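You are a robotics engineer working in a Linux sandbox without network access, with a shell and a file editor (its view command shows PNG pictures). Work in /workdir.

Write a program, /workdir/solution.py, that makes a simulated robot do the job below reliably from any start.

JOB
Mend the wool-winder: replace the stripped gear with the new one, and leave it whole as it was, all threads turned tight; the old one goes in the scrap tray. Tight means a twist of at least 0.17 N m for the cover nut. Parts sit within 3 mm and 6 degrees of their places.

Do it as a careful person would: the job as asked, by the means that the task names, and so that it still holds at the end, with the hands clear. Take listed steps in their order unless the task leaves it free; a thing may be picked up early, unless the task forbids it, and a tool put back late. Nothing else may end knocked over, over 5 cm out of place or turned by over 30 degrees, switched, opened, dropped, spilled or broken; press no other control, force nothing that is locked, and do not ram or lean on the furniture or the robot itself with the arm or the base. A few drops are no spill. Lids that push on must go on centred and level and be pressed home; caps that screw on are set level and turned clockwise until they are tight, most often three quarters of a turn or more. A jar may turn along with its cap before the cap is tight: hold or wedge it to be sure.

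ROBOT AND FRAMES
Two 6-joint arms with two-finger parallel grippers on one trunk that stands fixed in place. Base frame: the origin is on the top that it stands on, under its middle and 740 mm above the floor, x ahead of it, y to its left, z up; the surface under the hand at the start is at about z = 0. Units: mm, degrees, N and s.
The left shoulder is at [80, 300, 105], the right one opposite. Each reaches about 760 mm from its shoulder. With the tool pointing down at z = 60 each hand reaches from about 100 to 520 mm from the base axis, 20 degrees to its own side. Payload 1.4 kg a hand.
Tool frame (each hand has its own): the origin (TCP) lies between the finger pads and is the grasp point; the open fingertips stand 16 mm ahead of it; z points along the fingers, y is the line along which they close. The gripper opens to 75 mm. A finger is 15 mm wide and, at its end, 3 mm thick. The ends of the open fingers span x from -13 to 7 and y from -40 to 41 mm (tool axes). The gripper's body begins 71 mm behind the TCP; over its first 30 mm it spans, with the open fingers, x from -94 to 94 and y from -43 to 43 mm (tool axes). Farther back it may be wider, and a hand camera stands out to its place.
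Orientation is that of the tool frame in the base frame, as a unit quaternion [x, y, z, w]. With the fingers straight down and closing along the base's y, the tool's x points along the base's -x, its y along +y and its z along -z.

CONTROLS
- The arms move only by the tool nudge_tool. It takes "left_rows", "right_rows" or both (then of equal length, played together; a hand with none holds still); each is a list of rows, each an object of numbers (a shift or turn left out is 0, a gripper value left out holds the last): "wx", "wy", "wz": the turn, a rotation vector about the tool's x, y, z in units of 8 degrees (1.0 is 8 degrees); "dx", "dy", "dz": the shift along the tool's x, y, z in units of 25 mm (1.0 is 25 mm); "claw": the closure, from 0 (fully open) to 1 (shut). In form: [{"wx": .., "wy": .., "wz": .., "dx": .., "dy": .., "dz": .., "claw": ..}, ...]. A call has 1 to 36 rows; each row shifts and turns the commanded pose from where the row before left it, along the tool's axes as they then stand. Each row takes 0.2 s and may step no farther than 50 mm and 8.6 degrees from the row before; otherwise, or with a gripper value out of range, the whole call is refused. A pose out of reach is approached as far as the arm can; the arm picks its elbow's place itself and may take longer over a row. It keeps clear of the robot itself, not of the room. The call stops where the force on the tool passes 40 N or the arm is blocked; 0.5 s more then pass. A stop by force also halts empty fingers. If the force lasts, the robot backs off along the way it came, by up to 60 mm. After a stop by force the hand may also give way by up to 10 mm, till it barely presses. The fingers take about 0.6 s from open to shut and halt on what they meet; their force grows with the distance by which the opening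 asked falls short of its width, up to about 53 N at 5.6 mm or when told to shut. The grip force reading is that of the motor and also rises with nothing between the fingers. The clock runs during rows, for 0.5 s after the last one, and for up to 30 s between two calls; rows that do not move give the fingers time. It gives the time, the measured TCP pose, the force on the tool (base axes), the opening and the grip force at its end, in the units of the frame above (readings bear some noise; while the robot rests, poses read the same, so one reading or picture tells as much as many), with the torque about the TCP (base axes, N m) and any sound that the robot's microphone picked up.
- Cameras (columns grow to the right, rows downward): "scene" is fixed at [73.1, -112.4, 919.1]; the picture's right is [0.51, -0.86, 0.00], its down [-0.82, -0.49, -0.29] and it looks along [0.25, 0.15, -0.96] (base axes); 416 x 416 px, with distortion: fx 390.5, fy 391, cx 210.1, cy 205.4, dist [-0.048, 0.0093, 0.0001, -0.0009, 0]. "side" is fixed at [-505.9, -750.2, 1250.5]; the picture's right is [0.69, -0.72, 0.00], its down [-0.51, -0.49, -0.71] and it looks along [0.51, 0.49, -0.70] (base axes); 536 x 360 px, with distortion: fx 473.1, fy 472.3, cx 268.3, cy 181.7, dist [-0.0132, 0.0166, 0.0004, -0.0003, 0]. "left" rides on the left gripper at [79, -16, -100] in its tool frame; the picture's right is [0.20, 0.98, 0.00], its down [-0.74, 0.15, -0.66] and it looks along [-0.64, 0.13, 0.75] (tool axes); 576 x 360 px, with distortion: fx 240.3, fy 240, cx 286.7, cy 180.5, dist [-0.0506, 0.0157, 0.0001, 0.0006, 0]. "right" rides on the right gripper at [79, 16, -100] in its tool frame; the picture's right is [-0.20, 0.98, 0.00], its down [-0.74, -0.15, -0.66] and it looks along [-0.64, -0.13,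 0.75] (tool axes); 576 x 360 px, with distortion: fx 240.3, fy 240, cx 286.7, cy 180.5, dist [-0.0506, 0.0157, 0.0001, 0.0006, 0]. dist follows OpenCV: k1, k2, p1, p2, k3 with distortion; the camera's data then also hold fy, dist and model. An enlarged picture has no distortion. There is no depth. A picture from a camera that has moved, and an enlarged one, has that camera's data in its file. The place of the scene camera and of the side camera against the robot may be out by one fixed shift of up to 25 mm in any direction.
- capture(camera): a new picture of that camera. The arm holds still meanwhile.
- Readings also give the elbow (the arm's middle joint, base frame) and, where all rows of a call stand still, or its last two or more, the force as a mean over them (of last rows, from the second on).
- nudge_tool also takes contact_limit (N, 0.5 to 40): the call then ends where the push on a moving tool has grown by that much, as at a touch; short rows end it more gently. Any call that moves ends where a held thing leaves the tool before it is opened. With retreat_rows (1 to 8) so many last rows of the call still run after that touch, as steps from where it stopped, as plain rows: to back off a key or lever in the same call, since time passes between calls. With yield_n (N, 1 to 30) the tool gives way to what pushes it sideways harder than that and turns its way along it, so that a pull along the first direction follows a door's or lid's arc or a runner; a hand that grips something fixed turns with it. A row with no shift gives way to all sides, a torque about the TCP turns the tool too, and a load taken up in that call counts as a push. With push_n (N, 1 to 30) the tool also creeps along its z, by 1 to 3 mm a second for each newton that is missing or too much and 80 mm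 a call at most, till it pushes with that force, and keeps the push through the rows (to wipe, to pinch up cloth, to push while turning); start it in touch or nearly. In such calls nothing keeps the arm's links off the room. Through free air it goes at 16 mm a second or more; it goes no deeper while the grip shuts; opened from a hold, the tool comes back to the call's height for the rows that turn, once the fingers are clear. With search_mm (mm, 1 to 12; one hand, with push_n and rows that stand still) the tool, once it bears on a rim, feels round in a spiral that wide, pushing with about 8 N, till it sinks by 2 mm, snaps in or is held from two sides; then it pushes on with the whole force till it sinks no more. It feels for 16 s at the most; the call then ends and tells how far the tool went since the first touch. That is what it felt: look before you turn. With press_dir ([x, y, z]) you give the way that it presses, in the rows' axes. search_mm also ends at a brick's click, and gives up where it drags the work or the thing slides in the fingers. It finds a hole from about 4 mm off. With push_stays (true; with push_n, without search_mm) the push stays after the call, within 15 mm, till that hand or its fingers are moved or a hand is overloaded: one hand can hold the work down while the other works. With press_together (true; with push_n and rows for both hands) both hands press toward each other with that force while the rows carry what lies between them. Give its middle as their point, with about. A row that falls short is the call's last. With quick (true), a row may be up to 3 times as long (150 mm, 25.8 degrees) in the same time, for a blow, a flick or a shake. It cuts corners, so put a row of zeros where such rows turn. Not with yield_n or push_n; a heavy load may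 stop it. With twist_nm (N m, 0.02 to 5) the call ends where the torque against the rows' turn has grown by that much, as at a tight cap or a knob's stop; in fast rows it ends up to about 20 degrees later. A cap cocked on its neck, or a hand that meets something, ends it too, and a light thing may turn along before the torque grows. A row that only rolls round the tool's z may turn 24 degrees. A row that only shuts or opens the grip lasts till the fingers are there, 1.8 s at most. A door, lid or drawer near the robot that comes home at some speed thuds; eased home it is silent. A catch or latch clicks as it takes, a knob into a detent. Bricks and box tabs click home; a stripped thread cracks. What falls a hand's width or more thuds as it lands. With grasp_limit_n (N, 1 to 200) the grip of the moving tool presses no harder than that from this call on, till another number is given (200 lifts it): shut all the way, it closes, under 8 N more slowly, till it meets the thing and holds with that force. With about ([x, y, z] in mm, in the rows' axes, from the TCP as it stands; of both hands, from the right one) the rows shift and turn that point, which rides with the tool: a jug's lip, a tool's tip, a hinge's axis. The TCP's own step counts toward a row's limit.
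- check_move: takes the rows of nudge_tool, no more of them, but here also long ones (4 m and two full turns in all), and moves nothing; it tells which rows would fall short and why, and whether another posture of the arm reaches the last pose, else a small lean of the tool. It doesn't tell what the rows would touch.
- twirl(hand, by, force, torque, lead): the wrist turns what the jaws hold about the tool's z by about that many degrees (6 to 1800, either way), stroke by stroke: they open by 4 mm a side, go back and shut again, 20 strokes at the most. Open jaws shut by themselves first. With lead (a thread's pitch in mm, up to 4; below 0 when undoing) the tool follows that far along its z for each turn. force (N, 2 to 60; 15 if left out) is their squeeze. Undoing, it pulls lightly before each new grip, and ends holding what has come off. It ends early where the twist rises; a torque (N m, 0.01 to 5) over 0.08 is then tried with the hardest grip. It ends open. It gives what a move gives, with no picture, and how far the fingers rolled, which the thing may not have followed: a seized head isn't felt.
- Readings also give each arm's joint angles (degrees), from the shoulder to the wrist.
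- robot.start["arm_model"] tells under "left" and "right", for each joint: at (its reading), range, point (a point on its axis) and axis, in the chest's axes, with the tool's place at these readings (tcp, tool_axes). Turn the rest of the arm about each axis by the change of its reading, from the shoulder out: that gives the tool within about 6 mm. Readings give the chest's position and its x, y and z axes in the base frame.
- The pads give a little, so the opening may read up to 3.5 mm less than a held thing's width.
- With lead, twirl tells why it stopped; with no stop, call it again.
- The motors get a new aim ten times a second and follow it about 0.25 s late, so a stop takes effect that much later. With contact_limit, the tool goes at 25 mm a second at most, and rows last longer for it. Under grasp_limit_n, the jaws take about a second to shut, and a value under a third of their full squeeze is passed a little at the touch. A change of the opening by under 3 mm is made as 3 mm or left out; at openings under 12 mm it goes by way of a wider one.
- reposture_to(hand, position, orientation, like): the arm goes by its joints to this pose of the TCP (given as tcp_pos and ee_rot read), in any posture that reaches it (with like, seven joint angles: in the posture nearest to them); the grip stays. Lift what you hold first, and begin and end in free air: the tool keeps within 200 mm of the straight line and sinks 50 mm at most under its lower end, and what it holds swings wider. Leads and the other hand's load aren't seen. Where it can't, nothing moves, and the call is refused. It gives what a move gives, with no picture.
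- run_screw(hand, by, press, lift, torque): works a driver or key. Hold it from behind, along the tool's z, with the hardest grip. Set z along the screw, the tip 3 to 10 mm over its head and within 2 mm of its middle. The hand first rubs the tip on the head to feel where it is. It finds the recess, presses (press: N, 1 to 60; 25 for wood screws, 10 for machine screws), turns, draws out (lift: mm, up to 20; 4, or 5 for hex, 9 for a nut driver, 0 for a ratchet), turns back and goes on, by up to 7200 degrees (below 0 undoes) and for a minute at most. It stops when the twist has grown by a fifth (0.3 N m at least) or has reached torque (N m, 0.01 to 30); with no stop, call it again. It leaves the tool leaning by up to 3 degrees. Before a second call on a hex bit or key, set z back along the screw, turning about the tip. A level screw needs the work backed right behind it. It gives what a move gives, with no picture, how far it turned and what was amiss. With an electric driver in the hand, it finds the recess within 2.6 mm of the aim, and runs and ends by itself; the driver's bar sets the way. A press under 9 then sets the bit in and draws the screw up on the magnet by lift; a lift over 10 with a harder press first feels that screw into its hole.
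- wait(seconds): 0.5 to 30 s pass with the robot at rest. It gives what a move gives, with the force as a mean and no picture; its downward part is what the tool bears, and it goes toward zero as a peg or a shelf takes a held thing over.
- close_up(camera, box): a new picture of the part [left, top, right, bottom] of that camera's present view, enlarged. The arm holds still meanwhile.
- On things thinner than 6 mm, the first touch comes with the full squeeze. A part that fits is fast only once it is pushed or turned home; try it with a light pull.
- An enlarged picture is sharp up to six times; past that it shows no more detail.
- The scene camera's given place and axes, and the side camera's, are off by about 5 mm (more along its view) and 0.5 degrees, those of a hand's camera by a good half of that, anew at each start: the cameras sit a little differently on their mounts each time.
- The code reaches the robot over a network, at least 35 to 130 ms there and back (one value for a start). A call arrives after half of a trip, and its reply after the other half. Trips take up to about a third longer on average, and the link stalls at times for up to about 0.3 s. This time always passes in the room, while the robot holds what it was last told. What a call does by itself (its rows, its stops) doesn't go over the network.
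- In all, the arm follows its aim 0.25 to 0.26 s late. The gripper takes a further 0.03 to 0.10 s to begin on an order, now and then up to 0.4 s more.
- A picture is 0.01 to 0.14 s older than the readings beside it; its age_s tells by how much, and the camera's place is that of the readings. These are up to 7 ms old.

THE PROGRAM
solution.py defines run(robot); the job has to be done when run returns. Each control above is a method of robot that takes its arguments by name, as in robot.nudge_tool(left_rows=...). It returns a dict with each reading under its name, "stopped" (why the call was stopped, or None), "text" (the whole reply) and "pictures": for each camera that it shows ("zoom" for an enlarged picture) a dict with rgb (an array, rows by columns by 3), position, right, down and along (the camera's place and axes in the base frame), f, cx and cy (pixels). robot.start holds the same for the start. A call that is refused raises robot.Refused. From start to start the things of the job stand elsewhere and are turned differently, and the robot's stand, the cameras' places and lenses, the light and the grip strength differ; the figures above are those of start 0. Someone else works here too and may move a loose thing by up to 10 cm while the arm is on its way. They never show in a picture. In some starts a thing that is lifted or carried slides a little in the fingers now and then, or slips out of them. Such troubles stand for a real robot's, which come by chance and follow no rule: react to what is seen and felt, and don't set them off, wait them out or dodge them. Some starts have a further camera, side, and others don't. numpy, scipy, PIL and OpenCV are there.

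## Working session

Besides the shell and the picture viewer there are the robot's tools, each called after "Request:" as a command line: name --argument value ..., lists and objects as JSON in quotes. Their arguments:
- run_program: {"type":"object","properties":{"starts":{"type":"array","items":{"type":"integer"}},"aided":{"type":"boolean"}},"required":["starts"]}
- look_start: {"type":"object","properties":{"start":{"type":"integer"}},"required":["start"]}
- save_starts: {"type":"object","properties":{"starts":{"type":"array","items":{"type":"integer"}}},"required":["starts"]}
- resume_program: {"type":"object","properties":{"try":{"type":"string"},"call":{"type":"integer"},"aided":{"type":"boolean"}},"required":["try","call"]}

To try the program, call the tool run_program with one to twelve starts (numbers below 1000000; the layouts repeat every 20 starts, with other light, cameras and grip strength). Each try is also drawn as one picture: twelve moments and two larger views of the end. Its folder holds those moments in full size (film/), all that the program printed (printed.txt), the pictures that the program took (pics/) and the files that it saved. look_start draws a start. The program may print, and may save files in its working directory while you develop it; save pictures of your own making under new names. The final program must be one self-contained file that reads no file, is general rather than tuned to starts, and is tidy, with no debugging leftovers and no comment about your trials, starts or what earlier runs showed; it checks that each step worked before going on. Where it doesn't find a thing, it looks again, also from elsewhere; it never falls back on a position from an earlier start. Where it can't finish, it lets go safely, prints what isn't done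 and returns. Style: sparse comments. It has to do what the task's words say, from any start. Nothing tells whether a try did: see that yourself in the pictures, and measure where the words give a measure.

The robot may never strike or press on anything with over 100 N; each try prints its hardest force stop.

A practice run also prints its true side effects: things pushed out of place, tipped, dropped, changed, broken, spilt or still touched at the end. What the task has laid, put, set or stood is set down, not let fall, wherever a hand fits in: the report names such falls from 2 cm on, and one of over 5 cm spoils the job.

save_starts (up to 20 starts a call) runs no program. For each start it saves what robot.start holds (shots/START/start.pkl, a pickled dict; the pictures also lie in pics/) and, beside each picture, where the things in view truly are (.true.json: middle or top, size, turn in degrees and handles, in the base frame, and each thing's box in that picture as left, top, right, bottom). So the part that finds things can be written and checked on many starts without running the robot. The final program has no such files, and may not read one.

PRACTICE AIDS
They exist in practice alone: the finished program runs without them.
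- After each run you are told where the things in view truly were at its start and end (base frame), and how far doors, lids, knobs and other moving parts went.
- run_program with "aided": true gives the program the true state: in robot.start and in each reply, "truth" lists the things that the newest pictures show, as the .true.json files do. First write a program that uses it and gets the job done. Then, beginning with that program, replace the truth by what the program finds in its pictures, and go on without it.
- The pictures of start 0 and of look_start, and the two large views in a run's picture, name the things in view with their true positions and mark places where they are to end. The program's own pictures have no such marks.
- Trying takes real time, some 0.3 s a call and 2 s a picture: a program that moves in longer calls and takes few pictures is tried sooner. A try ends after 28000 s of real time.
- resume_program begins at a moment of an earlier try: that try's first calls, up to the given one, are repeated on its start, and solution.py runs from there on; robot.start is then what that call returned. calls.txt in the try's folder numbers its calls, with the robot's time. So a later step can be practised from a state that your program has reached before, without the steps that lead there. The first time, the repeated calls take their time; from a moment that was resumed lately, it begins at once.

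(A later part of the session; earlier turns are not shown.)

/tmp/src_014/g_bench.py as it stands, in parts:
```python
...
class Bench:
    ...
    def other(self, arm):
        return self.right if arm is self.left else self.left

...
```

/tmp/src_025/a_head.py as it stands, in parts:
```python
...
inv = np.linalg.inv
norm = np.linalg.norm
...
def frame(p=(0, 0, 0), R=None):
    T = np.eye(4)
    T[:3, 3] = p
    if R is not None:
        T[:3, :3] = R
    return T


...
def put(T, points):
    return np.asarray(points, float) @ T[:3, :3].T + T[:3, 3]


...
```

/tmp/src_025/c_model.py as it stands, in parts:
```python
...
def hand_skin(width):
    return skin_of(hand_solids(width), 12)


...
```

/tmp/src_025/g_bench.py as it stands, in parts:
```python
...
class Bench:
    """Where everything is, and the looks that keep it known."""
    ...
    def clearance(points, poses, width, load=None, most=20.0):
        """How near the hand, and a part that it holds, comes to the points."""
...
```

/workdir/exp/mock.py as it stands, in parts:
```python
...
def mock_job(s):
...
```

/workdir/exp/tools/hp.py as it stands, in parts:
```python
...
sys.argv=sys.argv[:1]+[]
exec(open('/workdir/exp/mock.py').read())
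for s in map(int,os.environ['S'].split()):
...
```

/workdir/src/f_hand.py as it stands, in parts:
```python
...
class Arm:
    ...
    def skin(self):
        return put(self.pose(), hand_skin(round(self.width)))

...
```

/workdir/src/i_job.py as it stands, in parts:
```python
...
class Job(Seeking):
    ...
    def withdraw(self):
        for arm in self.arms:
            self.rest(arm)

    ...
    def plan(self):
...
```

Request:
run_program --starts '[65,62,63,69,152,55,159,122,123,129,112,115]' --aided true

```text
start 65: the program ran to its end; ended at 224 s after 155 calls; force stops 0; side effects: none; picture: runs/028_start65/film.png
truly, at the start (base frame, mm): winder base middle [249.0, 110.0, 52.0], turned -73.0 degrees; gear cover middle [245.0, 125.0, 48.0], turned -73.0 degrees; drive gear middle [234.0, 160.0, 38.0], turned -73.0 degrees; new gear middle [202.0, -89.0, 15.0], turned 99.0 degrees; cover nut middle [218.0, 212.0, 53.0], turned -73.0 degrees; cover nut middle [271.0, 38.0, 53.0], turned -73.0 degrees; hand wheel middle [234.0, 160.0, 65.0], turned -73.0 degrees; winding cone middle [256.0, 88.0, 84.0], turned -62.0 degrees; scrap top [330.0, -229.0, 10.0], turned -90.0 degrees; scrap tray middle [330.0, -229.0, 17.0], turned -90.0 degrees; winder leaflet middle [534.0, 131.0, 133.0], turned -90.0 degrees; project board middle [270.0, 66.0, 3.0], turned -90.0 degrees
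truly, at the end (base frame, mm): winder base middle [250.0, 111.0, 52.0], turned -73.0 degrees; gear cover middle [245.0, 125.0, 48.0], turned -73.0 degrees; drive gear middle [235.0, 161.0, 38.0], turned -73.0 degrees; new gear middle [202.0, -89.0, 15.0], turned 99.0 degrees; spindle gear middle [257.0, 89.0, 38.0], turned -62.0 degrees; cover nut middle [219.0, 212.0, 53.0], turned -73.0 degrees; cover nut middle [272.0, 38.0, 53.0], turned -73.0 degrees; hand wheel middle [339.0, 329.0, 25.0], turned -73.0 degrees; winding cone middle [242.0, 341.0, 44.0], turned -62.0 degrees; scrap top [330.0, -229.0, 10.0], turned -90.0 degrees; scrap tray middle [330.0, -229.0, 17.0], turned -90.0 degrees

start 62: the program ran to its end; ended at 233 s after 161 calls; force stops 0; side effects: none; picture: runs/028_start62/film.png
truly, at the start (base frame, mm): winder base middle [298.0, 108.0, 52.0], turned -100.0 degrees; gear cover middle [301.0, 122.0, 48.0], turned -100.0 degrees; drive gear middle [307.0, 159.0, 38.0], turned -100.0 degrees; new gear middle [248.0, -284.0, 15.0], turned 46.0 degrees; cover nut middle [317.0, 212.0, 53.0], turned -100.0 degrees; cover nut middle [285.0, 33.0, 53.0], turned -100.0 degrees; hand wheel middle [307.0, 159.0, 65.0], turned -100.0 degrees; winding cone middle [294.0, 85.0, 84.0], turned -89.0 degrees; scrap top [196.0, -122.0, 10.0], turned 112.0 degrees; winder leaflet middle [583.0, -78.0, 133.0], turned -89.0 degrees; scrap tray middle [196.0, -122.0, 17.0], turned 112.0 degrees; project board middle [317.0, -46.0, 3.0], turned -91.0 degrees
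truly, at the end (base frame, mm): winder base middle [298.0, 108.0, 52.0], turned -100.0 degrees; gear cover middle [301.0, 123.0, 48.0], turned -100.0 degrees; drive gear middle [307.0, 159.0, 38.0], turned -100.0 degrees; new gear middle [248.0, -284.0, 15.0], turned 46.0 degrees; spindle gear middle [294.0, 86.0, 38.0], turned -87.0 degrees; cover nut middle [317.0, 213.0, 53.0], turned -100.0 degrees; cover nut middle [285.0, 33.0, 53.0], turned -100.0 degrees; hand wheel middle [416.0, 267.0, 25.0], turned -100.0 degrees; winding cone middle [228.0, 277.0, 44.0], turned -89.0 degrees; scrap top [196.0, -122.0, 10.0], turned 112.0 degrees; scrap tray middle [196.0, -122.0, 17.0], turned 112.0 degrees

start 63: the program ran to its end; ended at 216 s after 153 calls; force stops 0; side effects: none; picture: runs/028_start63/film.png
truly, at the start (base frame, mm): winder base middle [302.0, 102.0, 52.0], turned -87.0 degrees; gear cover middle [302.0, 117.0, 48.0], turned -87.0 degrees; drive gear middle [300.0, 153.0, 38.0], turned -87.0 degrees; new gear middle [227.0, -291.0, 15.0], turned -127.0 degrees; cover nut middle [297.0, 207.0, 53.0], turned -87.0 degrees; cover nut middle [306.0, 26.0, 53.0], turned -87.0 degrees; hand wheel middle [300.0, 153.0, 65.0], turned -87.0 degrees; winding cone middle [303.0, 79.0, 84.0], turned -76.0 degrees; scrap top [237.0, -188.0, 10.0], turned 21.0 degrees; scrap tray middle [237.0, -188.0, 17.0], turned 21.0 degrees; winder leaflet middle [586.0, 65.0, 133.0], turned -90.0 degrees; project board middle [303.0, -25.0, 3.0], turned -92.0 degrees
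truly, at the end (base frame, mm): winder base middle [303.0, 102.0, 52.0], turned -87.0 degrees; gear cover middle [302.0, 117.0, 48.0], turned -87.0 degrees; drive gear middle [300.0, 154.0, 38.0], turned -87.0 degrees; new gear middle [227.0, -291.0, 15.0], turned -127.0 degrees; spindle gear middle [303.0, 79.0, 38.0], turned -76.0 degrees; cover nut middle [298.0, 208.0, 53.0], turned -87.0 degrees; cover nut middle [306.0, 26.0, 53.0], turned -87.0 degrees; hand wheel middle [360.0, 289.0, 25.0], turned -87.0 degrees; winding cone middle [232.0, 307.0, 44.0], turned -76.0 degrees; scrap top [237.0, -188.0, 10.0], turned 21.0 degrees; scrap tray middle [237.0, -188.0, 17.0], turned 21.0 degrees

start 69: the program ran to its end; ended at 240 s after 153 calls; force stops 0; side effects: none; picture: runs/028_start69/film.png
truly, at the start (base frame, mm): winder base middle [281.0, 212.0, 52.0], turned -89.0 degrees; gear cover middle [281.0, 227.0, 48.0], turned -89.0 degrees; drive gear middle [280.0, 264.0, 38.0], turned -89.0 degrees; new gear middle [264.0, -209.0, 15.0], turned -101.0 degrees; spindle gear middle [281.0, 189.0, 38.0], turned -78.0 degrees; cover nut middle [279.0, 318.0, 53.0], turned -89.0 degrees; cover nut middle [282.0, 136.0, 53.0], turned -89.0 degrees; hand wheel middle [280.0, 264.0, 65.0], turned -89.0 degrees; winding cone middle [281.0, 189.0, 84.0], turned -78.0 degrees; stripped gear middle [281.0, 219.0, 29.0], turned -81.0 degrees; scrap top [166.0, -118.0, 10.0], turned -113.0 degrees; winder leaflet middle [580.0, 130.0, 133.0], turned -90.0 degrees; project board middle [313.0, 38.0, 3.0], turned -92.0 degrees; scrap tray middle [166.0, -118.0, 17.0], turned -113.0 degrees
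truly, at the end (base frame, mm): winder base middle [282.0, 213.0, 52.0], turned -89.0 degrees; gear cover middle [281.0, 228.0, 48.0], turned -89.0 degrees; drive gear middle [281.0, 265.0, 38.0], turned -89.0 degrees; new gear middle [264.0, -209.0, 15.0], turned -101.0 degrees; spindle gear middle [282.0, 190.0, 38.0], turned -77.0 degrees; cover nut middle [279.0, 319.0, 53.0], turned -89.0 degrees; cover nut middle [283.0, 137.0, 53.0], turned -89.0 degrees; hand wheel middle [417.0, 361.0, 25.0], turned -89.0 degrees; winding cone middle [349.0, 16.0, 44.0], turned -77.0 degrees; stripped gear middle [281.0, 220.0, 29.0], turned -81.0 degrees; scrap top [166.0, -118.0, 10.0], turned -113.0 degrees; scrap tray middle [166.0, -118.0, 17.0], turned -113.0 degrees

start 152: the program ran to its end; ended at 238 s after 155 calls; force stops 0; side effects: none; picture: runs/028_start152/film.png
truly, at the start (base frame, mm): winder base middle [334.0, 187.0, 52.0], turned -90.0 degrees; gear cover middle [334.0, 202.0, 48.0], turned -90.0 degrees; drive gear middle [334.0, 239.0, 38.0], turned -90.0 degrees; new gear middle [186.0, -96.0, 15.0], turned -55.0 degrees; cover nut middle [333.0, 293.0, 53.0], turned -90.0 degrees; cover nut middle [335.0, 111.0, 53.0], turned -90.0 degrees; hand wheel middle [334.0, 239.0, 65.0], turned -90.0 degrees; winding cone middle [334.0, 164.0, 84.0], turned -78.0 degrees; scrap top [352.0, -218.0, 10.0], turned -89.0 degrees; scrap tray middle [352.0, -218.0, 17.0], turned -89.0 degrees; winder leaflet middle [572.0, 159.0, 133.0], turned -86.0 degrees; project board middle [285.0, 75.0, 3.0], turned -89.0 degrees
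truly, at the end (base frame, mm): winder base middle [335.0, 189.0, 52.0], turned -89.0 degrees; gear cover middle [335.0, 204.0, 48.0], turned -89.0 degrees; drive gear middle [334.0, 241.0, 38.0], turned -90.0 degrees; new gear middle [186.0, -96.0, 15.0], turned -55.0 degrees; spindle gear middle [335.0, 165.0, 38.0], turned -78.0 degrees; cover nut middle [334.0, 295.0, 53.0], turned -89.0 degrees; cover nut middle [336.0, 113.0, 53.0], turned -89.0 degrees; hand wheel middle [330.0, 389.0, 25.0], turned -89.0 degrees; winding cone middle [232.0, 387.0, 44.0], turned -78.0 degrees; scrap top [352.0, -218.0, 10.0], turned -89.0 degrees; scrap tray middle [352.0, -218.0, 17.0], turned -89.0 degrees; project board middle [285.0, 76.0, 3.0], turned -89.0 degrees

start 55: the program ran to its end; ended at 226 s after 160 calls; force stops 0; side effects: none; picture: runs/028_start55/film.png
truly, at the start (base frame, mm): winder base middle [224.0, 164.0, 52.0], turned -79.0 degrees; gear cover middle [221.0, 179.0, 48.0], turned -79.0 degrees; drive gear middle [214.0, 215.0, 38.0], turned -79.0 degrees; new gear middle [228.0, -285.0, 15.0], turned -98.0 degrees; cover nut middle [204.0, 268.0, 53.0], turned -79.0 degrees; cover nut middle [238.0, 89.0, 53.0], turned -79.0 degrees; hand wheel middle [214.0, 215.0, 65.0], turned -79.0 degrees; winding cone middle [228.0, 141.0, 84.0], turned -68.0 degrees; stripped gear middle [223.0, 171.0, 29.0], turned -72.0 degrees; scrap top [371.0, -324.0, 10.0], turned -87.0 degrees; scrap tray middle [371.0, -324.0, 17.0], turned -87.0 degrees; winder leaflet middle [576.0, -132.0, 133.0], turned -87.0 degrees; project board middle [296.0, -32.0, 3.0], turned -87.0 degrees
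truly, at the end (base frame, mm): winder base middle [224.0, 164.0, 52.0], turned -79.0 degrees; gear cover middle [221.0, 179.0, 48.0], turned -79.0 degrees; drive gear middle [214.0, 215.0, 38.0], turned -79.0 degrees; new gear middle [228.0, -285.0, 15.0], turned -98.0 degrees; spindle gear middle [229.0, 142.0, 38.0], turned -69.0 degrees; cover nut middle [204.0, 268.0, 53.0], turned -79.0 degrees; cover nut middle [238.0, 90.0, 53.0], turned -79.0 degrees; hand wheel middle [229.0, 392.0, 19.0], turned -79.0 degrees; winding cone middle [356.0, 0.0, 44.0], turned -68.0 degrees; stripped gear middle [223.0, 171.0, 29.0], turned -72.0 degrees; scrap top [371.0, -324.0, 10.0], turned -87.0 degrees; scrap tray middle [371.0, -324.0, 17.0], turned -87.0 degrees

start 159: the program ran to its end; ended at 241 s after 161 calls; force stops 0; side effects: none; picture: runs/028_start159/film.png
truly, at the start (base frame, mm): winder base middle [332.0, 29.0, 52.0], turned -93.0 degrees; gear cover middle [333.0, 44.0, 48.0], turned -93.0 degrees; drive gear middle [335.0, 80.0, 38.0], turned -93.0 degrees; new gear middle [320.0, -195.0, 15.0], turned -105.0 degrees; cover nut middle [338.0, 134.0, 53.0], turned -93.0 degrees; cover nut middle [327.0, -47.0, 53.0], turned -93.0 degrees; hand wheel middle [335.0, 80.0, 65.0], turned -93.0 degrees; winding cone middle [330.0, 6.0, 84.0], turned -82.0 degrees; scrap top [173.0, 7.0, 10.0], turned 86.0 degrees; winder leaflet middle [583.0, 106.0, 133.0], turned -89.0 degrees; project board middle [316.0, 55.0, 3.0], turned -89.0 degrees; scrap tray middle [172.0, 7.0, 17.0], turned 86.0 degrees
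truly, at the end (base frame, mm): winder base middle [332.0, 29.0, 52.0], turned -93.0 degrees; gear cover middle [333.0, 44.0, 48.0], turned -93.0 degrees; drive gear middle [335.0, 81.0, 38.0], turned -93.0 degrees; new gear middle [320.0, -195.0, 15.0], turned -105.0 degrees; spindle gear middle [331.0, 6.0, 38.0], turned -83.0 degrees; cover nut middle [338.0, 135.0, 53.0], turned -93.0 degrees; cover nut middle [328.0, -47.0, 53.0], turned -93.0 degrees; hand wheel middle [275.0, 245.0, 25.0], turned -93.0 degrees; winding cone middle [373.0, 243.0, 44.0], turned -82.0 degrees; stripped gear middle [332.0, 36.0, 29.0], turned -86.0 degrees; scrap top [173.0, 7.0, 10.0], turned 86.0 degrees

start 122: the program ran to its end; ended at 238 s after 160 calls; force stops 0; side effects: none; picture: runs/028_start122/film.png
truly, at the start (base frame, mm): winder base middle [298.0, 108.0, 52.0], turned -100.0 degrees; gear cover middle [301.0, 122.0, 48.0], turned -100.0 degrees; drive gear middle [307.0, 159.0, 38.0], turned -100.0 degrees; new gear middle [248.0, -284.0, 15.0], turned 46.0 degrees; cover nut middle [317.0, 212.0, 53.0], turned -100.0 degrees; cover nut middle [285.0, 33.0, 53.0], turned -100.0 degrees; hand wheel middle [307.0, 159.0, 65.0], turned -100.0 degrees; winding cone middle [294.0, 85.0, 84.0], turned -89.0 degrees; scrap top [196.0, -122.0, 10.0], turned 112.0 degrees; winder leaflet middle [583.0, -78.0, 133.0], turned -89.0 degrees; scrap tray middle [196.0, -122.0, 17.0], turned 112.0 degrees; project board middle [317.0, -46.0, 3.0], turned -91.0 degrees
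truly, at the end (base frame, mm): winder base middle [299.0, 109.0, 52.0], turned -100.0 degrees; gear cover middle [301.0, 123.0, 48.0], turned -100.0 degrees; drive gear middle [308.0, 160.0, 38.0], turned -100.0 degrees; new gear middle [248.0, -284.0, 15.0], turned 46.0 degrees; spindle gear middle [294.0, 86.0, 38.0], turned -89.0 degrees; cover nut middle [317.0, 213.0, 53.0], turned -100.0 degrees; cover nut middle [285.0, 34.0, 53.0], turned -100.0 degrees; hand wheel middle [407.0, 265.0, 25.0], turned -100.0 degrees; winding cone middle [229.0, 281.0, 44.0], turned -88.0 degrees; scrap top [196.0, -122.0, 10.0], turned 112.0 degrees; scrap tray middle [196.0, -122.0, 17.0], turned 112.0 degrees

start 123: the program ran to its end; ended at 207 s after 149 calls; force stops 0; side effects: none; picture: runs/028_start123/film.png
truly, at the start (base frame, mm): winder base middle [302.0, 102.0, 52.0], turned -87.0 degrees; gear cover middle [302.0, 117.0, 48.0], turned -87.0 degrees; drive gear middle [300.0, 153.0, 38.0], turned -87.0 degrees; new gear middle [227.0, -291.0, 15.0], turned -127.0 degrees; spindle gear middle [303.0, 79.0, 38.0], turned -76.0 degrees; cover nut middle [297.0, 207.0, 53.0], turned -87.0 degrees; cover nut middle [306.0, 26.0, 53.0], turned -87.0 degrees; hand wheel middle [300.0, 153.0, 65.0], turned -87.0 degrees; winding cone middle [303.0, 79.0, 84.0], turned -76.0 degrees; stripped gear middle [302.0, 109.0, 29.0], turned -80.0 degrees; scrap top [237.0, -188.0, 10.0], turned 21.0 degrees; scrap tray middle [237.0, -188.0, 17.0], turned 21.0 degrees; winder leaflet middle [586.0, 65.0, 133.0], turned -90.0 degrees; project board middle [303.0, -25.0, 3.0], turned -92.0 degrees; project board middle [520.0, 30.0,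 -207.0], turned -90.0 degrees
truly, at the end (base frame, mm): winder base middle [302.0, 102.0, 52.0], turned -87.0 degrees; gear cover middle [302.0, 117.0, 48.0], turned -87.0 degrees; drive gear middle [300.0, 154.0, 38.0], turned -87.0 degrees; new gear middle [227.0, -291.0, 15.0], turned -127.0 degrees; spindle gear middle [303.0, 79.0, 38.0], turned -75.0 degrees; cover nut middle [298.0, 208.0, 53.0], turned -87.0 degrees; cover nut middle [306.0, 26.0, 53.0], turned -87.0 degrees; hand wheel middle [230.0, 287.0, 25.0], turned -87.0 degrees; winding cone middle [377.0, 306.0, 44.0], turned -76.0 degrees; stripped gear middle [302.0, 109.0, 29.0], turned -80.0 degrees; scrap top [237.0, -188.0, 10.0], turned 21.0 degrees; scrap tray middle [237.0, -188.0, 17.0], turned 21.0 degrees

start 129: the program ran to its end; ended at 250 s after 163 calls; force stops 0; side effects: none; picture: runs/028_start129/film.png
truly, at the start (base frame, mm): winder base middle [281.0, 212.0, 52.0], turned -89.0 degrees; gear cover middle [281.0, 227.0, 48.0], turned -89.0 degrees; drive gear middle [280.0, 264.0, 38.0], turned -89.0 degrees; new gear middle [264.0, -209.0, 15.0], turned -101.0 degrees; cover nut middle [279.0, 318.0, 53.0], turned -89.0 degrees; cover nut middle [282.0, 136.0, 53.0], turned -89.0 degrees; hand wheel middle [280.0, 264.0, 65.0], turned -89.0 degrees; winding cone middle [281.0, 189.0, 84.0], turned -78.0 degrees; stripped gear middle [281.0, 219.0, 29.0], turned -81.0 degrees; scrap top [166.0, -118.0, 10.0], turned -113.0 degrees; winder leaflet middle [580.0, 130.0, 133.0], turned -90.0 degrees; project board middle [313.0, 38.0, 3.0], turned -92.0 degrees; scrap tray middle [166.0, -118.0, 17.0], turned -113.0 degrees; project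 board middle [520.0, 130.0, -207.0], turned -90.0 degrees
truly, at the end (base frame, mm): winder base middle [281.0, 213.0, 52.0], turned -89.0 degrees; gear cover middle [281.0, 228.0, 48.0], turned -89.0 degrees; drive gear middle [280.0, 265.0, 38.0], turned -89.0 degrees; new gear middle [264.0, -209.0, 15.0], turned -101.0 degrees; spindle gear middle [282.0, 190.0, 38.0], turned -78.0 degrees; cover nut middle [279.0, 319.0, 53.0], turned -89.0 degrees; cover nut middle [283.0, 137.0, 53.0], turned -89.0 degrees; hand wheel middle [363.0, 470.0, 19.0], turned -89.0 degrees; winding cone middle [360.0, 13.0, 44.0], turned -77.0 degrees; stripped gear middle [281.0, 220.0, 29.0], turned -81.0 degrees; scrap top [166.0, -118.0, 10.0], turned -113.0 degrees; scrap tray middle [166.0, -118.0, 17.0], turned -113.0 degrees

start 112: the program ran to its end; ended at 229 s after 156 calls; force stops 0; side effects: none; picture: runs/028_start112/film.png
truly, at the start (base frame, mm): winder base middle [334.0, 187.0, 52.0], turned -90.0 degrees; gear cover middle [334.0, 202.0, 48.0], turned -90.0 degrees; drive gear middle [334.0, 239.0, 38.0], turned -90.0 degrees; new gear middle [186.0, -96.0, 15.0], turned -55.0 degrees; cover nut middle [333.0, 293.0, 53.0], turned -90.0 degrees; cover nut middle [335.0, 111.0, 53.0], turned -90.0 degrees; hand wheel middle [334.0, 239.0, 65.0], turned -90.0 degrees; winding cone middle [334.0, 164.0, 84.0], turned -78.0 degrees; stripped gear middle [334.0, 194.0, 29.0], turned -82.0 degrees; scrap top [352.0, -218.0, 10.0], turned -89.0 degrees; scrap tray middle [352.0, -218.0, 17.0], turned -89.0 degrees; winder leaflet middle [572.0, 159.0, 133.0], turned -86.0 degrees; project board middle [285.0, 75.0, 3.0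], turned -89.0 degrees
truly, at the end (base frame, mm): winder base middle [335.0, 188.0, 52.0], turned -89.0 degrees; gear cover middle [335.0, 203.0, 48.0], turned -89.0 degrees; drive gear middle [334.0, 240.0, 38.0], turned -89.0 degrees; new gear middle [186.0, -96.0, 15.0], turned -55.0 degrees; spindle gear middle [335.0, 165.0, 38.0], turned -78.0 degrees; cover nut middle [334.0, 294.0, 53.0], turned -89.0 degrees; cover nut middle [335.0, 112.0, 53.0], turned -89.0 degrees; hand wheel middle [337.0, 387.0, 25.0], turned -89.0 degrees; winding cone middle [231.0, 386.0, 44.0], turned -78.0 degrees; stripped gear middle [335.0, 195.0, 29.0], turned -82.0 degrees; scrap top [352.0, -218.0, 10.0], turned -89.0 degrees; scrap tray middle [352.0, -218.0, 17.0], turned -89.0 degrees; project board middle [285.0, 76.0, 3.0], turned -89.0 degrees

start 115: the program ran to its end; ended at 207 s after 151 calls; force stops 0; side effects: none; picture: runs/028_start115/film.png
truly, at the start (base frame, mm): winder base middle [224.0, 164.0, 52.0], turned -79.0 degrees; gear cover middle [221.0, 179.0, 48.0], turned -79.0 degrees; drive gear middle [214.0, 215.0, 38.0], turned -79.0 degrees; new gear middle [228.0, -285.0, 15.0], turned -98.0 degrees; cover nut middle [204.0, 268.0, 53.0], turned -79.0 degrees; cover nut middle [238.0, 89.0, 53.0], turned -79.0 degrees; hand wheel middle [214.0, 215.0, 65.0], turned -79.0 degrees; winding cone middle [228.0, 141.0, 84.0], turned -68.0 degrees; scrap top [371.0, -324.0, 10.0], turned -87.0 degrees; scrap tray middle [371.0, -324.0, 17.0], turned -87.0 degrees; winder leaflet middle [576.0, -132.0, 133.0], turned -87.0 degrees; project board middle [296.0, -32.0, 3.0], turned -87.0 degrees
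truly, at the end (base frame, mm): winder base middle [224.0, 164.0, 52.0], turned -79.0 degrees; gear cover middle [221.0, 179.0, 48.0], turned -79.0 degrees; drive gear middle [214.0, 215.0, 38.0], turned -79.0 degrees; new gear middle [228.0, -285.0, 15.0], turned -98.0 degrees; spindle gear middle [228.0, 142.0, 38.0], turned -69.0 degrees; cover nut middle [204.0, 268.0, 53.0], turned -79.0 degrees; cover nut middle [238.0, 90.0, 53.0], turned -79.0 degrees; hand wheel middle [219.0, 398.0, 19.0], turned -79.0 degrees; winding cone middle [355.0, 6.0, 44.0], turned -68.0 degrees; scrap top [371.0, -324.0, 10.0], turned -87.0 degrees; scrap tray middle [371.0, -324.0, 17.0], turned -87.0 degrees
```

```bash
cd /workdir; for d in runs/028_*; do echo "$d: $(grep -c SETBACK $d/dev.txt) setbacks; $(grep 'draw off' $d/dev.txt | sed 's/.*draw off \([-0-9]*\) \([0-9]*\) \[\([^]]*\)\].*/\3/' | awk '{printf "%s ", $3}')"; grep -E "SETBACK" $d/dev.txt | cut -c1-150;  grep -E "   hold " $d/dev.txt | cut -c1-120; done; grep -E "^ +\[[0-9]+\]" runs/028_*/dev.txt | grep -v "changed by as much\|heard=pop" | cut -c1-220
```

```text
runs/028_start112: 0 setbacks; 5.76 12.12 5.27 11.73 
   hold 31.768701472971898 (322.0 66.1 34.3 yaw -20.1 tilt 40.0) [112.   -8.   19.7]
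   hold 23.362040408005228 (329.1 105.1 78.0 yaw 6.7 tilt 40.0) [76.  -0.  62.4]
runs/028_start115: 0 setbacks; 6.09 13.02 5.06 10.71 
   hold 31.659307605479682 (231.0 42.9 34.3 yaw -10.9 tilt 40.0) [112.   -8.   19.7]
   hold 30.86896116711729 (231.7 83.2 78.4 yaw 41.6 tilt 30.0) [76.   0.  62.4]
runs/028_start122: 0 setbacks; 5.42 11.69 5.17 12.08 
   hold 33.1596525591259 (278.9 -10.1 33.9 yaw 153.4 tilt 40.0) [112.   -8.   19.7]
   hold 25.797046207485167 (289.9 25.5 76.6 yaw 154.8 tilt 40.0) [76.   0.  62.4]
runs/028_start123: 0 setbacks; 4.16 10.7 5.46 11.47 
   hold 30.51180175232726 (303.7 -16.3 34.3 yaw -25.0 tilt 40.0) [112.   -8.   19.7]
   hold 29.791821629847263 (312.7 22.7 78.4 yaw 27.7 tilt 30.0) [76.  -0.  62.4]
runs/028_start129: 0 setbacks; 4.45 11.07 4.67 11.88 
   hold 32.59630347922264 (277.4 91.1 34.3 yaw -13.5 tilt 40.0) [112.   -8.   19.7]
   hold 23.853047015963355 (279.1 128.1 76.6 yaw 162.9 tilt 40.0) [76.   0.  62.4]
runs/028_start152: 0 setbacks; 5.68 12.34 5.08 11.46 
   hold 31.933613486922226 (321.9 66.4 34.3 yaw -20.0 tilt 40.0) [112.   -8.   19.7]
   hold 23.461872518316767 (329.1 103.8 78.0 yaw 6.6 tilt 40.0) [76.  -0.  62.4]
runs/028_start159: 0 setbacks; 5.53 12.34 1.2 6.52 13.59 
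   hold 29.992915016247665 (311.7 -87.6 34.3 yaw -34.1 tilt 40.0) [112.   -8.   19.7]
   hold 27.310918815817814 (320.3 -51.9 76.6 yaw -6.0 tilt 50.0) [76.  -0.  62.4]
runs/028_start55: 0 setbacks; 6.36 13.11 4.28 11.42 
   hold 31.651218418178175 (229.4 42.6 34.3 yaw -10.7 tilt 40.0) [112.   -8.   19.7]
   hold 31.134408489145244 (230.9 83.3 78.4 yaw 41.7 tilt 30.0) [76.   0.  62.4]
runs/028_start62: 0 setbacks; 5.45 10.56 4.98 11.6 
   hold 33.274537770081466 (275.7 -9.2 33.9 yaw 153.9 tilt 40.0) [112.   -8.   19.7]
   hold 25.79872037314064 (289.9 27.1 76.6 yaw 154.9 tilt 40.0) [76.  -0.  62.4]
runs/028_start63: 0 setbacks; 5.05 11.24 5.27 12.34 
   hold 30.420776698277635 (305.0 -15.4 34.3 yaw -25.1 tilt 40.0) [112.   -8.   19.7]
   hold 29.877487072972436 (312.8 22.5 78.4 yaw 27.7 tilt 30.0) [76.   0.  62.4]
runs/028_start65: 0 setbacks; 5.12 12.31 5.45 12.65 
   hold 28.624300008165918 (271.6 -6.3 34.3 yaw -20.1 tilt 40.0) [112.   -8.   19.7]
   hold 29.10731573708356 (264.9 27.0 76.7 yaw 33.6 tilt 50.0) [76.   0.  62.4]
runs/028_start69: 0 setbacks; 5.35 11.8 5.16 12.79 
   hold 32.50780548198027 (277.3 90.9 34.3 yaw -13.5 tilt 40.0) [112.   -8.   19.7]
   hold 23.808292348437675 (280.8 128.5 76.6 yaw 162.8 tilt 40.0) [76.   0.  62.4]
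```

```bash
cd /workdir && cat > solution.py <<'E'
def run(robot):
    print(robot.start['text'])
    robot.capture(camera='scene')
    robot.capture(camera='side')
E
```

```text
(no output)
```

Request:
resume_program --try "025_start65" --call 116 --aided true

```text
start 65: the program ran to its end; ended at 177 s after 2 calls; force stops 0; side effects: none; picture: runs/029_start65/film.png
truly, at the start (base frame, mm): winder base middle [249.0, 110.0, 52.0], turned -73.0 degrees; gear cover middle [245.0, 125.0, 48.0], turned -73.0 degrees; drive gear middle [234.0, 160.0, 38.0], turned -73.0 degrees; new gear middle [202.0, -89.0, 15.0], turned 99.0 degrees; cover nut middle [218.0, 212.0, 53.0], turned -73.0 degrees; cover nut middle [271.0, 38.0, 53.0], turned -73.0 degrees; hand wheel middle [234.0, 160.0, 65.0], turned -73.0 degrees; winding cone middle [256.0, 88.0, 84.0], turned -62.0 degrees; scrap top [330.0, -229.0, 10.0], turned -90.0 degrees; scrap tray middle [330.0, -229.0, 17.0], turned -90.0 degrees; winder leaflet middle [534.0, 131.0, 133.0], turned -90.0 degrees; project board middle [270.0, 66.0, 3.0], turned -90.0 degrees
truly, at the end (base frame, mm): winder base middle [249.0, 110.0, 52.0], turned -73.0 degrees; gear cover middle [245.0, 125.0, 48.0], turned -73.0 degrees; drive gear middle [234.0, 160.0, 38.0], turned -73.0 degrees; new gear middle [202.0, -89.0, 15.0], turned 99.0 degrees; spindle gear middle [256.0, 88.0, 38.0], turned -62.0 degrees; cover nut middle [219.0, 212.0, 53.0], turned -73.0 degrees; cover nut middle [272.0, 38.0, 53.0], turned -73.0 degrees; hand wheel middle [234.0, 160.0, 65.0], turned -73.0 degrees; winding cone middle [239.0, 353.0, 44.0], turned -62.0 degrees; scrap top [330.0, -229.0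, 10.0], turned -90.0 degrees; project board middle [270.0, 66.0, 3.0], turned -90.0 degrees; winder leaflet middle [534.0, 131.0, 133.0], turned -90.0 degrees; scrap tray middle [330.0, -229.0, 17.0], turned -90.0 degrees
time_s: 176.5
left_tcp_pos: [233.3, 158.2, 108.0]
left_ee_rot: [0.602, 0.798, -0.017, -0.005]
left_force: [0.9, -1.3, 0.8]
left_wrist_torque: [-0.02, 0.01, 0.02]
left_grip_width: 73.2
left_grasp_force: 0.1
left_joint angles: [43.5, -1.9, 0.0, 110.2, 72.0, 88.0, -30.5]
left_elbow: [68.0, 292.0, 369.0]
right_tcp_pos: [269.2, 34.6, 179.3]
right_ee_rot: [-0.29, 0.847, 0.38, 0.235]
right_force: [-1.5, -1.8, -1.5]
right_wrist_torque: [-0.01, 0.01, 0.03]
right_grip_width: 0.2
right_grasp_force: 0.1
right_joint angles: [46.0, -5.0, 0.0, 111.6, 24.8, 65.6, 19.4]
right_elbow: [57.8, -302.1, 368.0]
right hand out of reach, approached as far as the arm can: row 21 (row 21: the arm would meet the other arm; short by 4.0 mm and 0.0 degrees)
right joints allow a turn about the tool's z of: [100.0, 0.0]
chest position: [-0.0, 0.0, 105.0]
chest axes: [[1.0, 0.0, 0.0], [0.0, 1.0, 0.0], [0.0, 0.0, 1.0]]
```

```bash
cd /workdir && cat runs/0[12]*/dev.txt | grep "   check" | sed 's/[0-9.]\+/N/g' | sort | uniq -c | sort -rn | head -8 | cut -c1-400; cat exp/mock.py; grep -n "def hand_solids" -A28 src/c_model.py src/b_shapes.py | cut -c1-170
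```

```text
    169    check N every row is in reach
      1    check N right hand would fall short: row N, N, N, N (row N: joint N at its end (N is at the shoulder); short by N mm and N degrees; another posture of the arm reaches the last pose)
exec(open('/workdir/exp/dbg.py').read())
import traceback
say = lambda *a, **k: None
checkpoint = tell = lambda *a, **k: None
class Mock:
    Refused = RuntimeError
    def __init__(s, st):
        s.start, s.n, s.t, s.notes, s.job = st, 0, 0, [], None
        s.state = {k: v for k, v in st.items() if k.startswith(('left_', 'right_'))}; s.step = ''; s.high = {}; s.foot = 999
    def check_move(s, **kw): return {'text': 'every row is in reach'}
    def nudge_tool(s, left_rows=None, right_rows=None, **kw):
        job = s.job; s.n += 1
        arm = job.left if left_rows else job.right; rows = left_rows or right_rows; T, q, w = arm.read, arm.q, arm.width; worst = 99; poses = []
        for r in rows:
            v = np.array([r.get(k, 0) for k in ('dx', 'dy', 'dz', 'wx', 'wy', 'wz')]) * (25, 25, 25, 8, 8, 8)
            assert norm(v[:3]) <= 50 and norm(v[3:]) <= 8.6
            T = T @ twist(v); q2 = arm.chain.solve(T, q); q = q if q2 is None else q2; worst = min(worst, -50 if q2 is None else arm.chain.slack(q)); poses.append(T)
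            if 'claw' in r: w = 75 * (1 - r['claw']); w = (arm.gripped if arm.held else s.gripped) if r['claw'] == 1 else w
            if arm.held:
                P = put(T @ arm.held.T, arm.held.skin); s.high[arm.held.name] = max(s.high.get(arm.held.name, 0), P[:, 2].min())
                s.foot = min(s.foot, *(norm(P[:, :2] - a.foot, axis=1).min() for a in job.arms))
        g = min(arm.off_shoulder(P, w) for P in poses)
        if g < -3: s.notes.append('%s %s shoulder %.0f at %s' % (s.step, arm.name, g, brief(T)))
        s.t += 0.5 + 0.2 * len(rows)
        if worst < 0: s.notes.append('%s %s limit %.0f at %s' % (s.step, arm.name, worst, brief(T)))
        c = job.clearance(arm.other.skin(), poses, w, None, 30)
        if c < 8: s.notes.append('%s hands %.0f' % (s.step, c))
        if len(rows) > 3 and not s.quiet:
            skip = [p for p in job.parts if norm((job.pose_of(p) - T)[:2, 3]) < 4 or norm((job.pose_of(p) - poses[0])[:2, 3]) < 4 or p is s.target]
            c = job.clearance(job.obstacles(arm, skip), poses[1:], w)
            if c < 1.5: s.notes.append('%s %s clearance %.1f at %s' % (s.step, arm.name, c, brief(poses[0]) + brief(T) + str([p.name for p in job.parts if p.holder is not arm and job.clearance(put(job.pose_of(p), p.skin), poses[1:], w) < 1.5])))
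            if arm.held and norm((T - poses[0])[:2, 3]) > 15:
                c = job.clearance(job.obstacles(arm), poses[1:], w, arm.held)
                if c < 2: s.notes.append('%s %s load clearance %.1f at %s' % (s.step, arm.name, c, brief(poses[0]) + brief(T)))
        h = arm.name + '_'
        s.state.update({h + 'tcp_pos': T[:3, 3], h + 'ee_rot': Rotation.from_matrix(T[:3, :3]).as_quat(), h + 'grip_width': w, h + 'joint angles': np.insert(q, 2, 0), 'right_force': [0, 0, 20]})
        return dict(s.state, stopped=None, heard='')
    gripped, quiet, target = 0, False, None
def mock_job(s):
    st = pickle.load(open(f'/workdir/shots/{s}/start.pkl', 'rb')); robot = Mock(st); job = robot.job = true_job(s, robot)
    job.sight_winder = job.sight = job.spot = job.sight_tray = job.seated = lambda *a, **k: True
    job.look_round = lambda *a: None
    def grip(arm, part, width, force): robot.gripped = arm.gripped = width; arm.jaws(0); robot.gripped = 0
    job.grip = grip; turn_nut = job.turn_nut
    def turning(nut, T, by, push=0, **kw):
        r = turn_nut(nut, T, by); job.left.torque = np.array([0, 0, 0.4 * (nut.T[2, 3] < NUT_FOOT - 0.01 and by < 0)]); return r
    job.turn_nut = turning; job.nut_comes_off = lambda nut, T: job.assign(nut, job.left) or job.lift(job.left, 11)
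    job.seated = lambda p: max(job.off_seat(p)[:2]) < 2.8
    for arm in job.arms:
        def lower(T, beyond, arm=arm):
            robot.quiet = True; arm.go(raised(T, THREAD * (arm.held in job.nuts and T[2, 3] > 50)), 5); robot.quiet = False; return 0
        def bear(T, force, at=0, arm=arm): arm.heard += 'pop snap'; arm.strain = T, T
        arm.lower, arm.bear, arm.find_fingertips, arm.look = lower, bear, lambda: True, lambda *a, **k: [None]
    return job
def dry(s):
    job = mock_job(s); t0 = time.time(); places = []
    job.withdraw()
    for what, step, *things in job.plan()[1:]:
        job.robot.step = what[:18]
        try: step(*things)
        except Setback as e: job.robot.notes.append('%s SETBACK %s' % (what, e)); break
        if things and things[0].holder is None: places.append('%s(%.0f,%.0f)' % (things[0].name.split()[-1], *things[0].T[:2, 3]))
    else: job.withdraw()
    print(s, 'calls', job.robot.n, 't %.0f' % job.robot.t, 'cpu %.0f' % (time.time() - t0), *places)
    print('    high', {k.split()[-1] + k[0]: int(v) for k, v in job.robot.high.items()}, 'foot %.0f' % job.robot.foot)
    for n in list(dict.fromkeys(job.robot.notes))[:6]: print('    ', n)
    return job
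if __name__ == '__main__' and sys.argv[1:]:
    for s in sys.argv[1:]: dry(int(s)); sys.stdout.flush()
src/c_model.py:47:def hand_solids(width):
src/c_model.py-48-    cuts = [(16, -6, 7, 3), (-20, -34, 9, 11), (-40, -55, 10, 20), (-53, -92, 11, 28), (-72, -92, 12, 28)]
src/c_model.py-49-    return finger_slices(width, cuts) + [Block((-95, -48, -95), (12, 48, -71), None),
src/c_model.py-50-                                         Block((-100, -38, -215), (-8, 38, -95), None),
src/c_model.py-51-                                         Block((-8, -34, -135), (100, 34, -82), None)]
src/c_model.py-52-
src/c_model.py-53-
src/c_model.py-54-@lru_cache(None)
src/c_model.py-55-def hand_skin(width):
src/c_model.py-56-    return skin_of(hand_solids(width), 12)
src/c_model.py-57-
src/c_model.py-58-
src/c_model.py-59-def fingertips(width):
src/c_model.py-60-    cuts = [(16, -3.9, 5.9, 0.2, 2.25), (14.5, -4.5, 6.5, -0.3, 2.75), (0, -18.7, 6.5, 0, 5.3)]
src/c_model.py-61-    return [(Hull([(x, side * (width / 2 + y), z) for z, x0, x1, y0, y1 in cuts for x in (x0, x1) for y in (y0, y1)],
src/c_model.py-62-                  'dark'), np.eye(4)) for side in (-1, 1)]
src/c_model.py-63-
src/c_model.py-64-
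```

```bash
cd /workdir && cat > /tmp/w1.py <<'E'
import sys
sys.argv=sys.argv[:1]+[]
exec(open('/workdir/exp/mock.py').read())
if os.environ.get('FIRST'):
    L=frame([233.3,158.2,108.0],Rotation.from_quat([0.602,0.798,-0.017,-0.005]).as_matrix()); R=frame([269.2,34.6,179.3],Rotation.from_quat([-0.29,0.847,0.38,0.235]).as_matrix())
    print('at stop', Bench.clearance(put(L,hand_skin(73)),[R],0,most=80))
    P=put(inv(L)@R,hand_skin(0)); H=hand_skin(73); d=norm(P[:,None]-H,axis=2); i,j=np.unravel_index(d.argmin(),d.shape); print(hand_skin(0)[i],H[j])
for s in map(int,os.environ['S'].split()):
    job=mock_job(s); job.withdraw(); out=[]
    way=job.way
    def spy(arm,start,goal):
        w=way(arm,start,goal)
        c=job.clearance(arm.other.skin(),w,arm.width,most=80)
        if c<80: out.append('%s top %3.0f min %2.0f end %2.0f'%(arm.name[0],max(T[2,3] for T in w),c,min(job.clearance(arm.other.skin(),[T],arm.width,most=80) for T in (start,goal))))
        return w
    job.way=spy
    for what,step,*things in job.plan()[1:3]:
        try: step(*things)
        except Setback as e: out.append(str(e))
    print('%2d'%s,' | '.join(out),[n for n in job.robot.notes if 'clearance 1.' not in n][:2]); sys.stdout.flush()
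E
export OMP_NUM_THREADS=1; (FIRST=1 S="0 1 2 3 4 5 6 7 8 9" python3 /tmp/w1.py > /tmp/o1.txt 2>&1 &  S="10 11 12 13 14 15 16 17 18 19" python3 /tmp/w1.py > /tmp/o2.txt 2>&1; wait; cat /tmp/o1.txt /tmp/o2.txt)
```

```text
at stop 18.292892856879828
[-6.  0. 16.] [-95.     5.33 -71.  ]
 0 r top 170 min 35 end 39 | r top 170 min 47 end 52 | r top 202 min 29 end 30 | r top 202 min 33 end 33 []
 1 r top 150 min 16 end 44 | r top 150 min 21 end 61 | r top 150 min 29 end 33 | r top 150 min 38 end 38 []
 2 r top 150 min 29 end 44 | r top 150 min 32 end 61 | r top 150 min 26 end 26 | r top 150 min 31 end 32 []
 3 r top 150 min 32 end 40 | r top 150 min 30 end 52 | r top 150 min 30 end 31 | r top 150 min 34 end 36 []
 4 r top 150 min 34 end 40 | r top 150 min 26 end 51 | r top 170 min 28 end 28 | r top 170 min 31 end 32 []
 5 r top 150 min 18 end 36 | r top 150 min 16 end 50 | r top 170 min 32 end 32 | r top 170 min 36 end 38 []
 6 r top 170 min 35 end 39 | r top 150 min 38 end 55 | r top 170 min 29 end 29 | r top 170 min 34 end 34 []
 7 r top 150 min 32 end 40 | r top 150 min 32 end 52 | r top 150 min 30 end 30 | r top 150 min 33 end 33 []
 8 r top 150 min 33 end 41 | r top 150 min 40 end 56 | r top 150 min 32 end 32 | r top 150 min 33 end 38 []
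 9 r top 150 min 35 end 44 | r top 150 min 44 end 61 | r top 150 min 24 end 24 | r top 150 min 29 end 30 [' hands 7', ' hands 7']
10 r top 170 min 31 end 36 | r top 170 min 41 end 51 | r top 210 min 31 end 31 | r top 202 min 33 end 35 []
11 r top 150 min 15 end 44 | r top 150 min 16 end 61 | r top 150 min 23 end 32 | r top 150 min 36 end 37 []
12 r top 170 min 37 end 42 | r top 170 min 53 end 57 | r top 170 min 24 end 24 | r top 170 min 28 end 28 []
13 r top 150 min 32 end 39 | r top 150 min 36 end 56 | r top 150 min 29 end 29 | r top 150 min 33 end 36 []
14 r top 170 min 38 end 44 | r top 150 min  9 end 61 | r top 170 min 30 end 30 | r top 150 min 27 end 35 []
15 r top 150 min 33 end 41 | r top 150 min 37 end 56 | r top 150 min 23 end 23 | r top 150 min 27 end 27 []
16 r top 150 min 31 end 39 | r top 150 min 30 end 53 | r top 170 min 29 end 29 | r top 150 min 34 end 35 []
17 r top 150 min 31 end 39 | r top 150 min 34 end 55 | r top 150 min 27 end 28 | r top 150 min 32 end 35 []
18 r top 150 min 21 end 41 | r top 150 min 27 end 59 | r top 150 min 28 end 28 | r top 150 min 32 end 32 []
19 r top 150 min 11 end 39 | r top 150 min 13 end 39 | r top 150 min 27 end 29 | r top 150 min 33 end 35 []
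```

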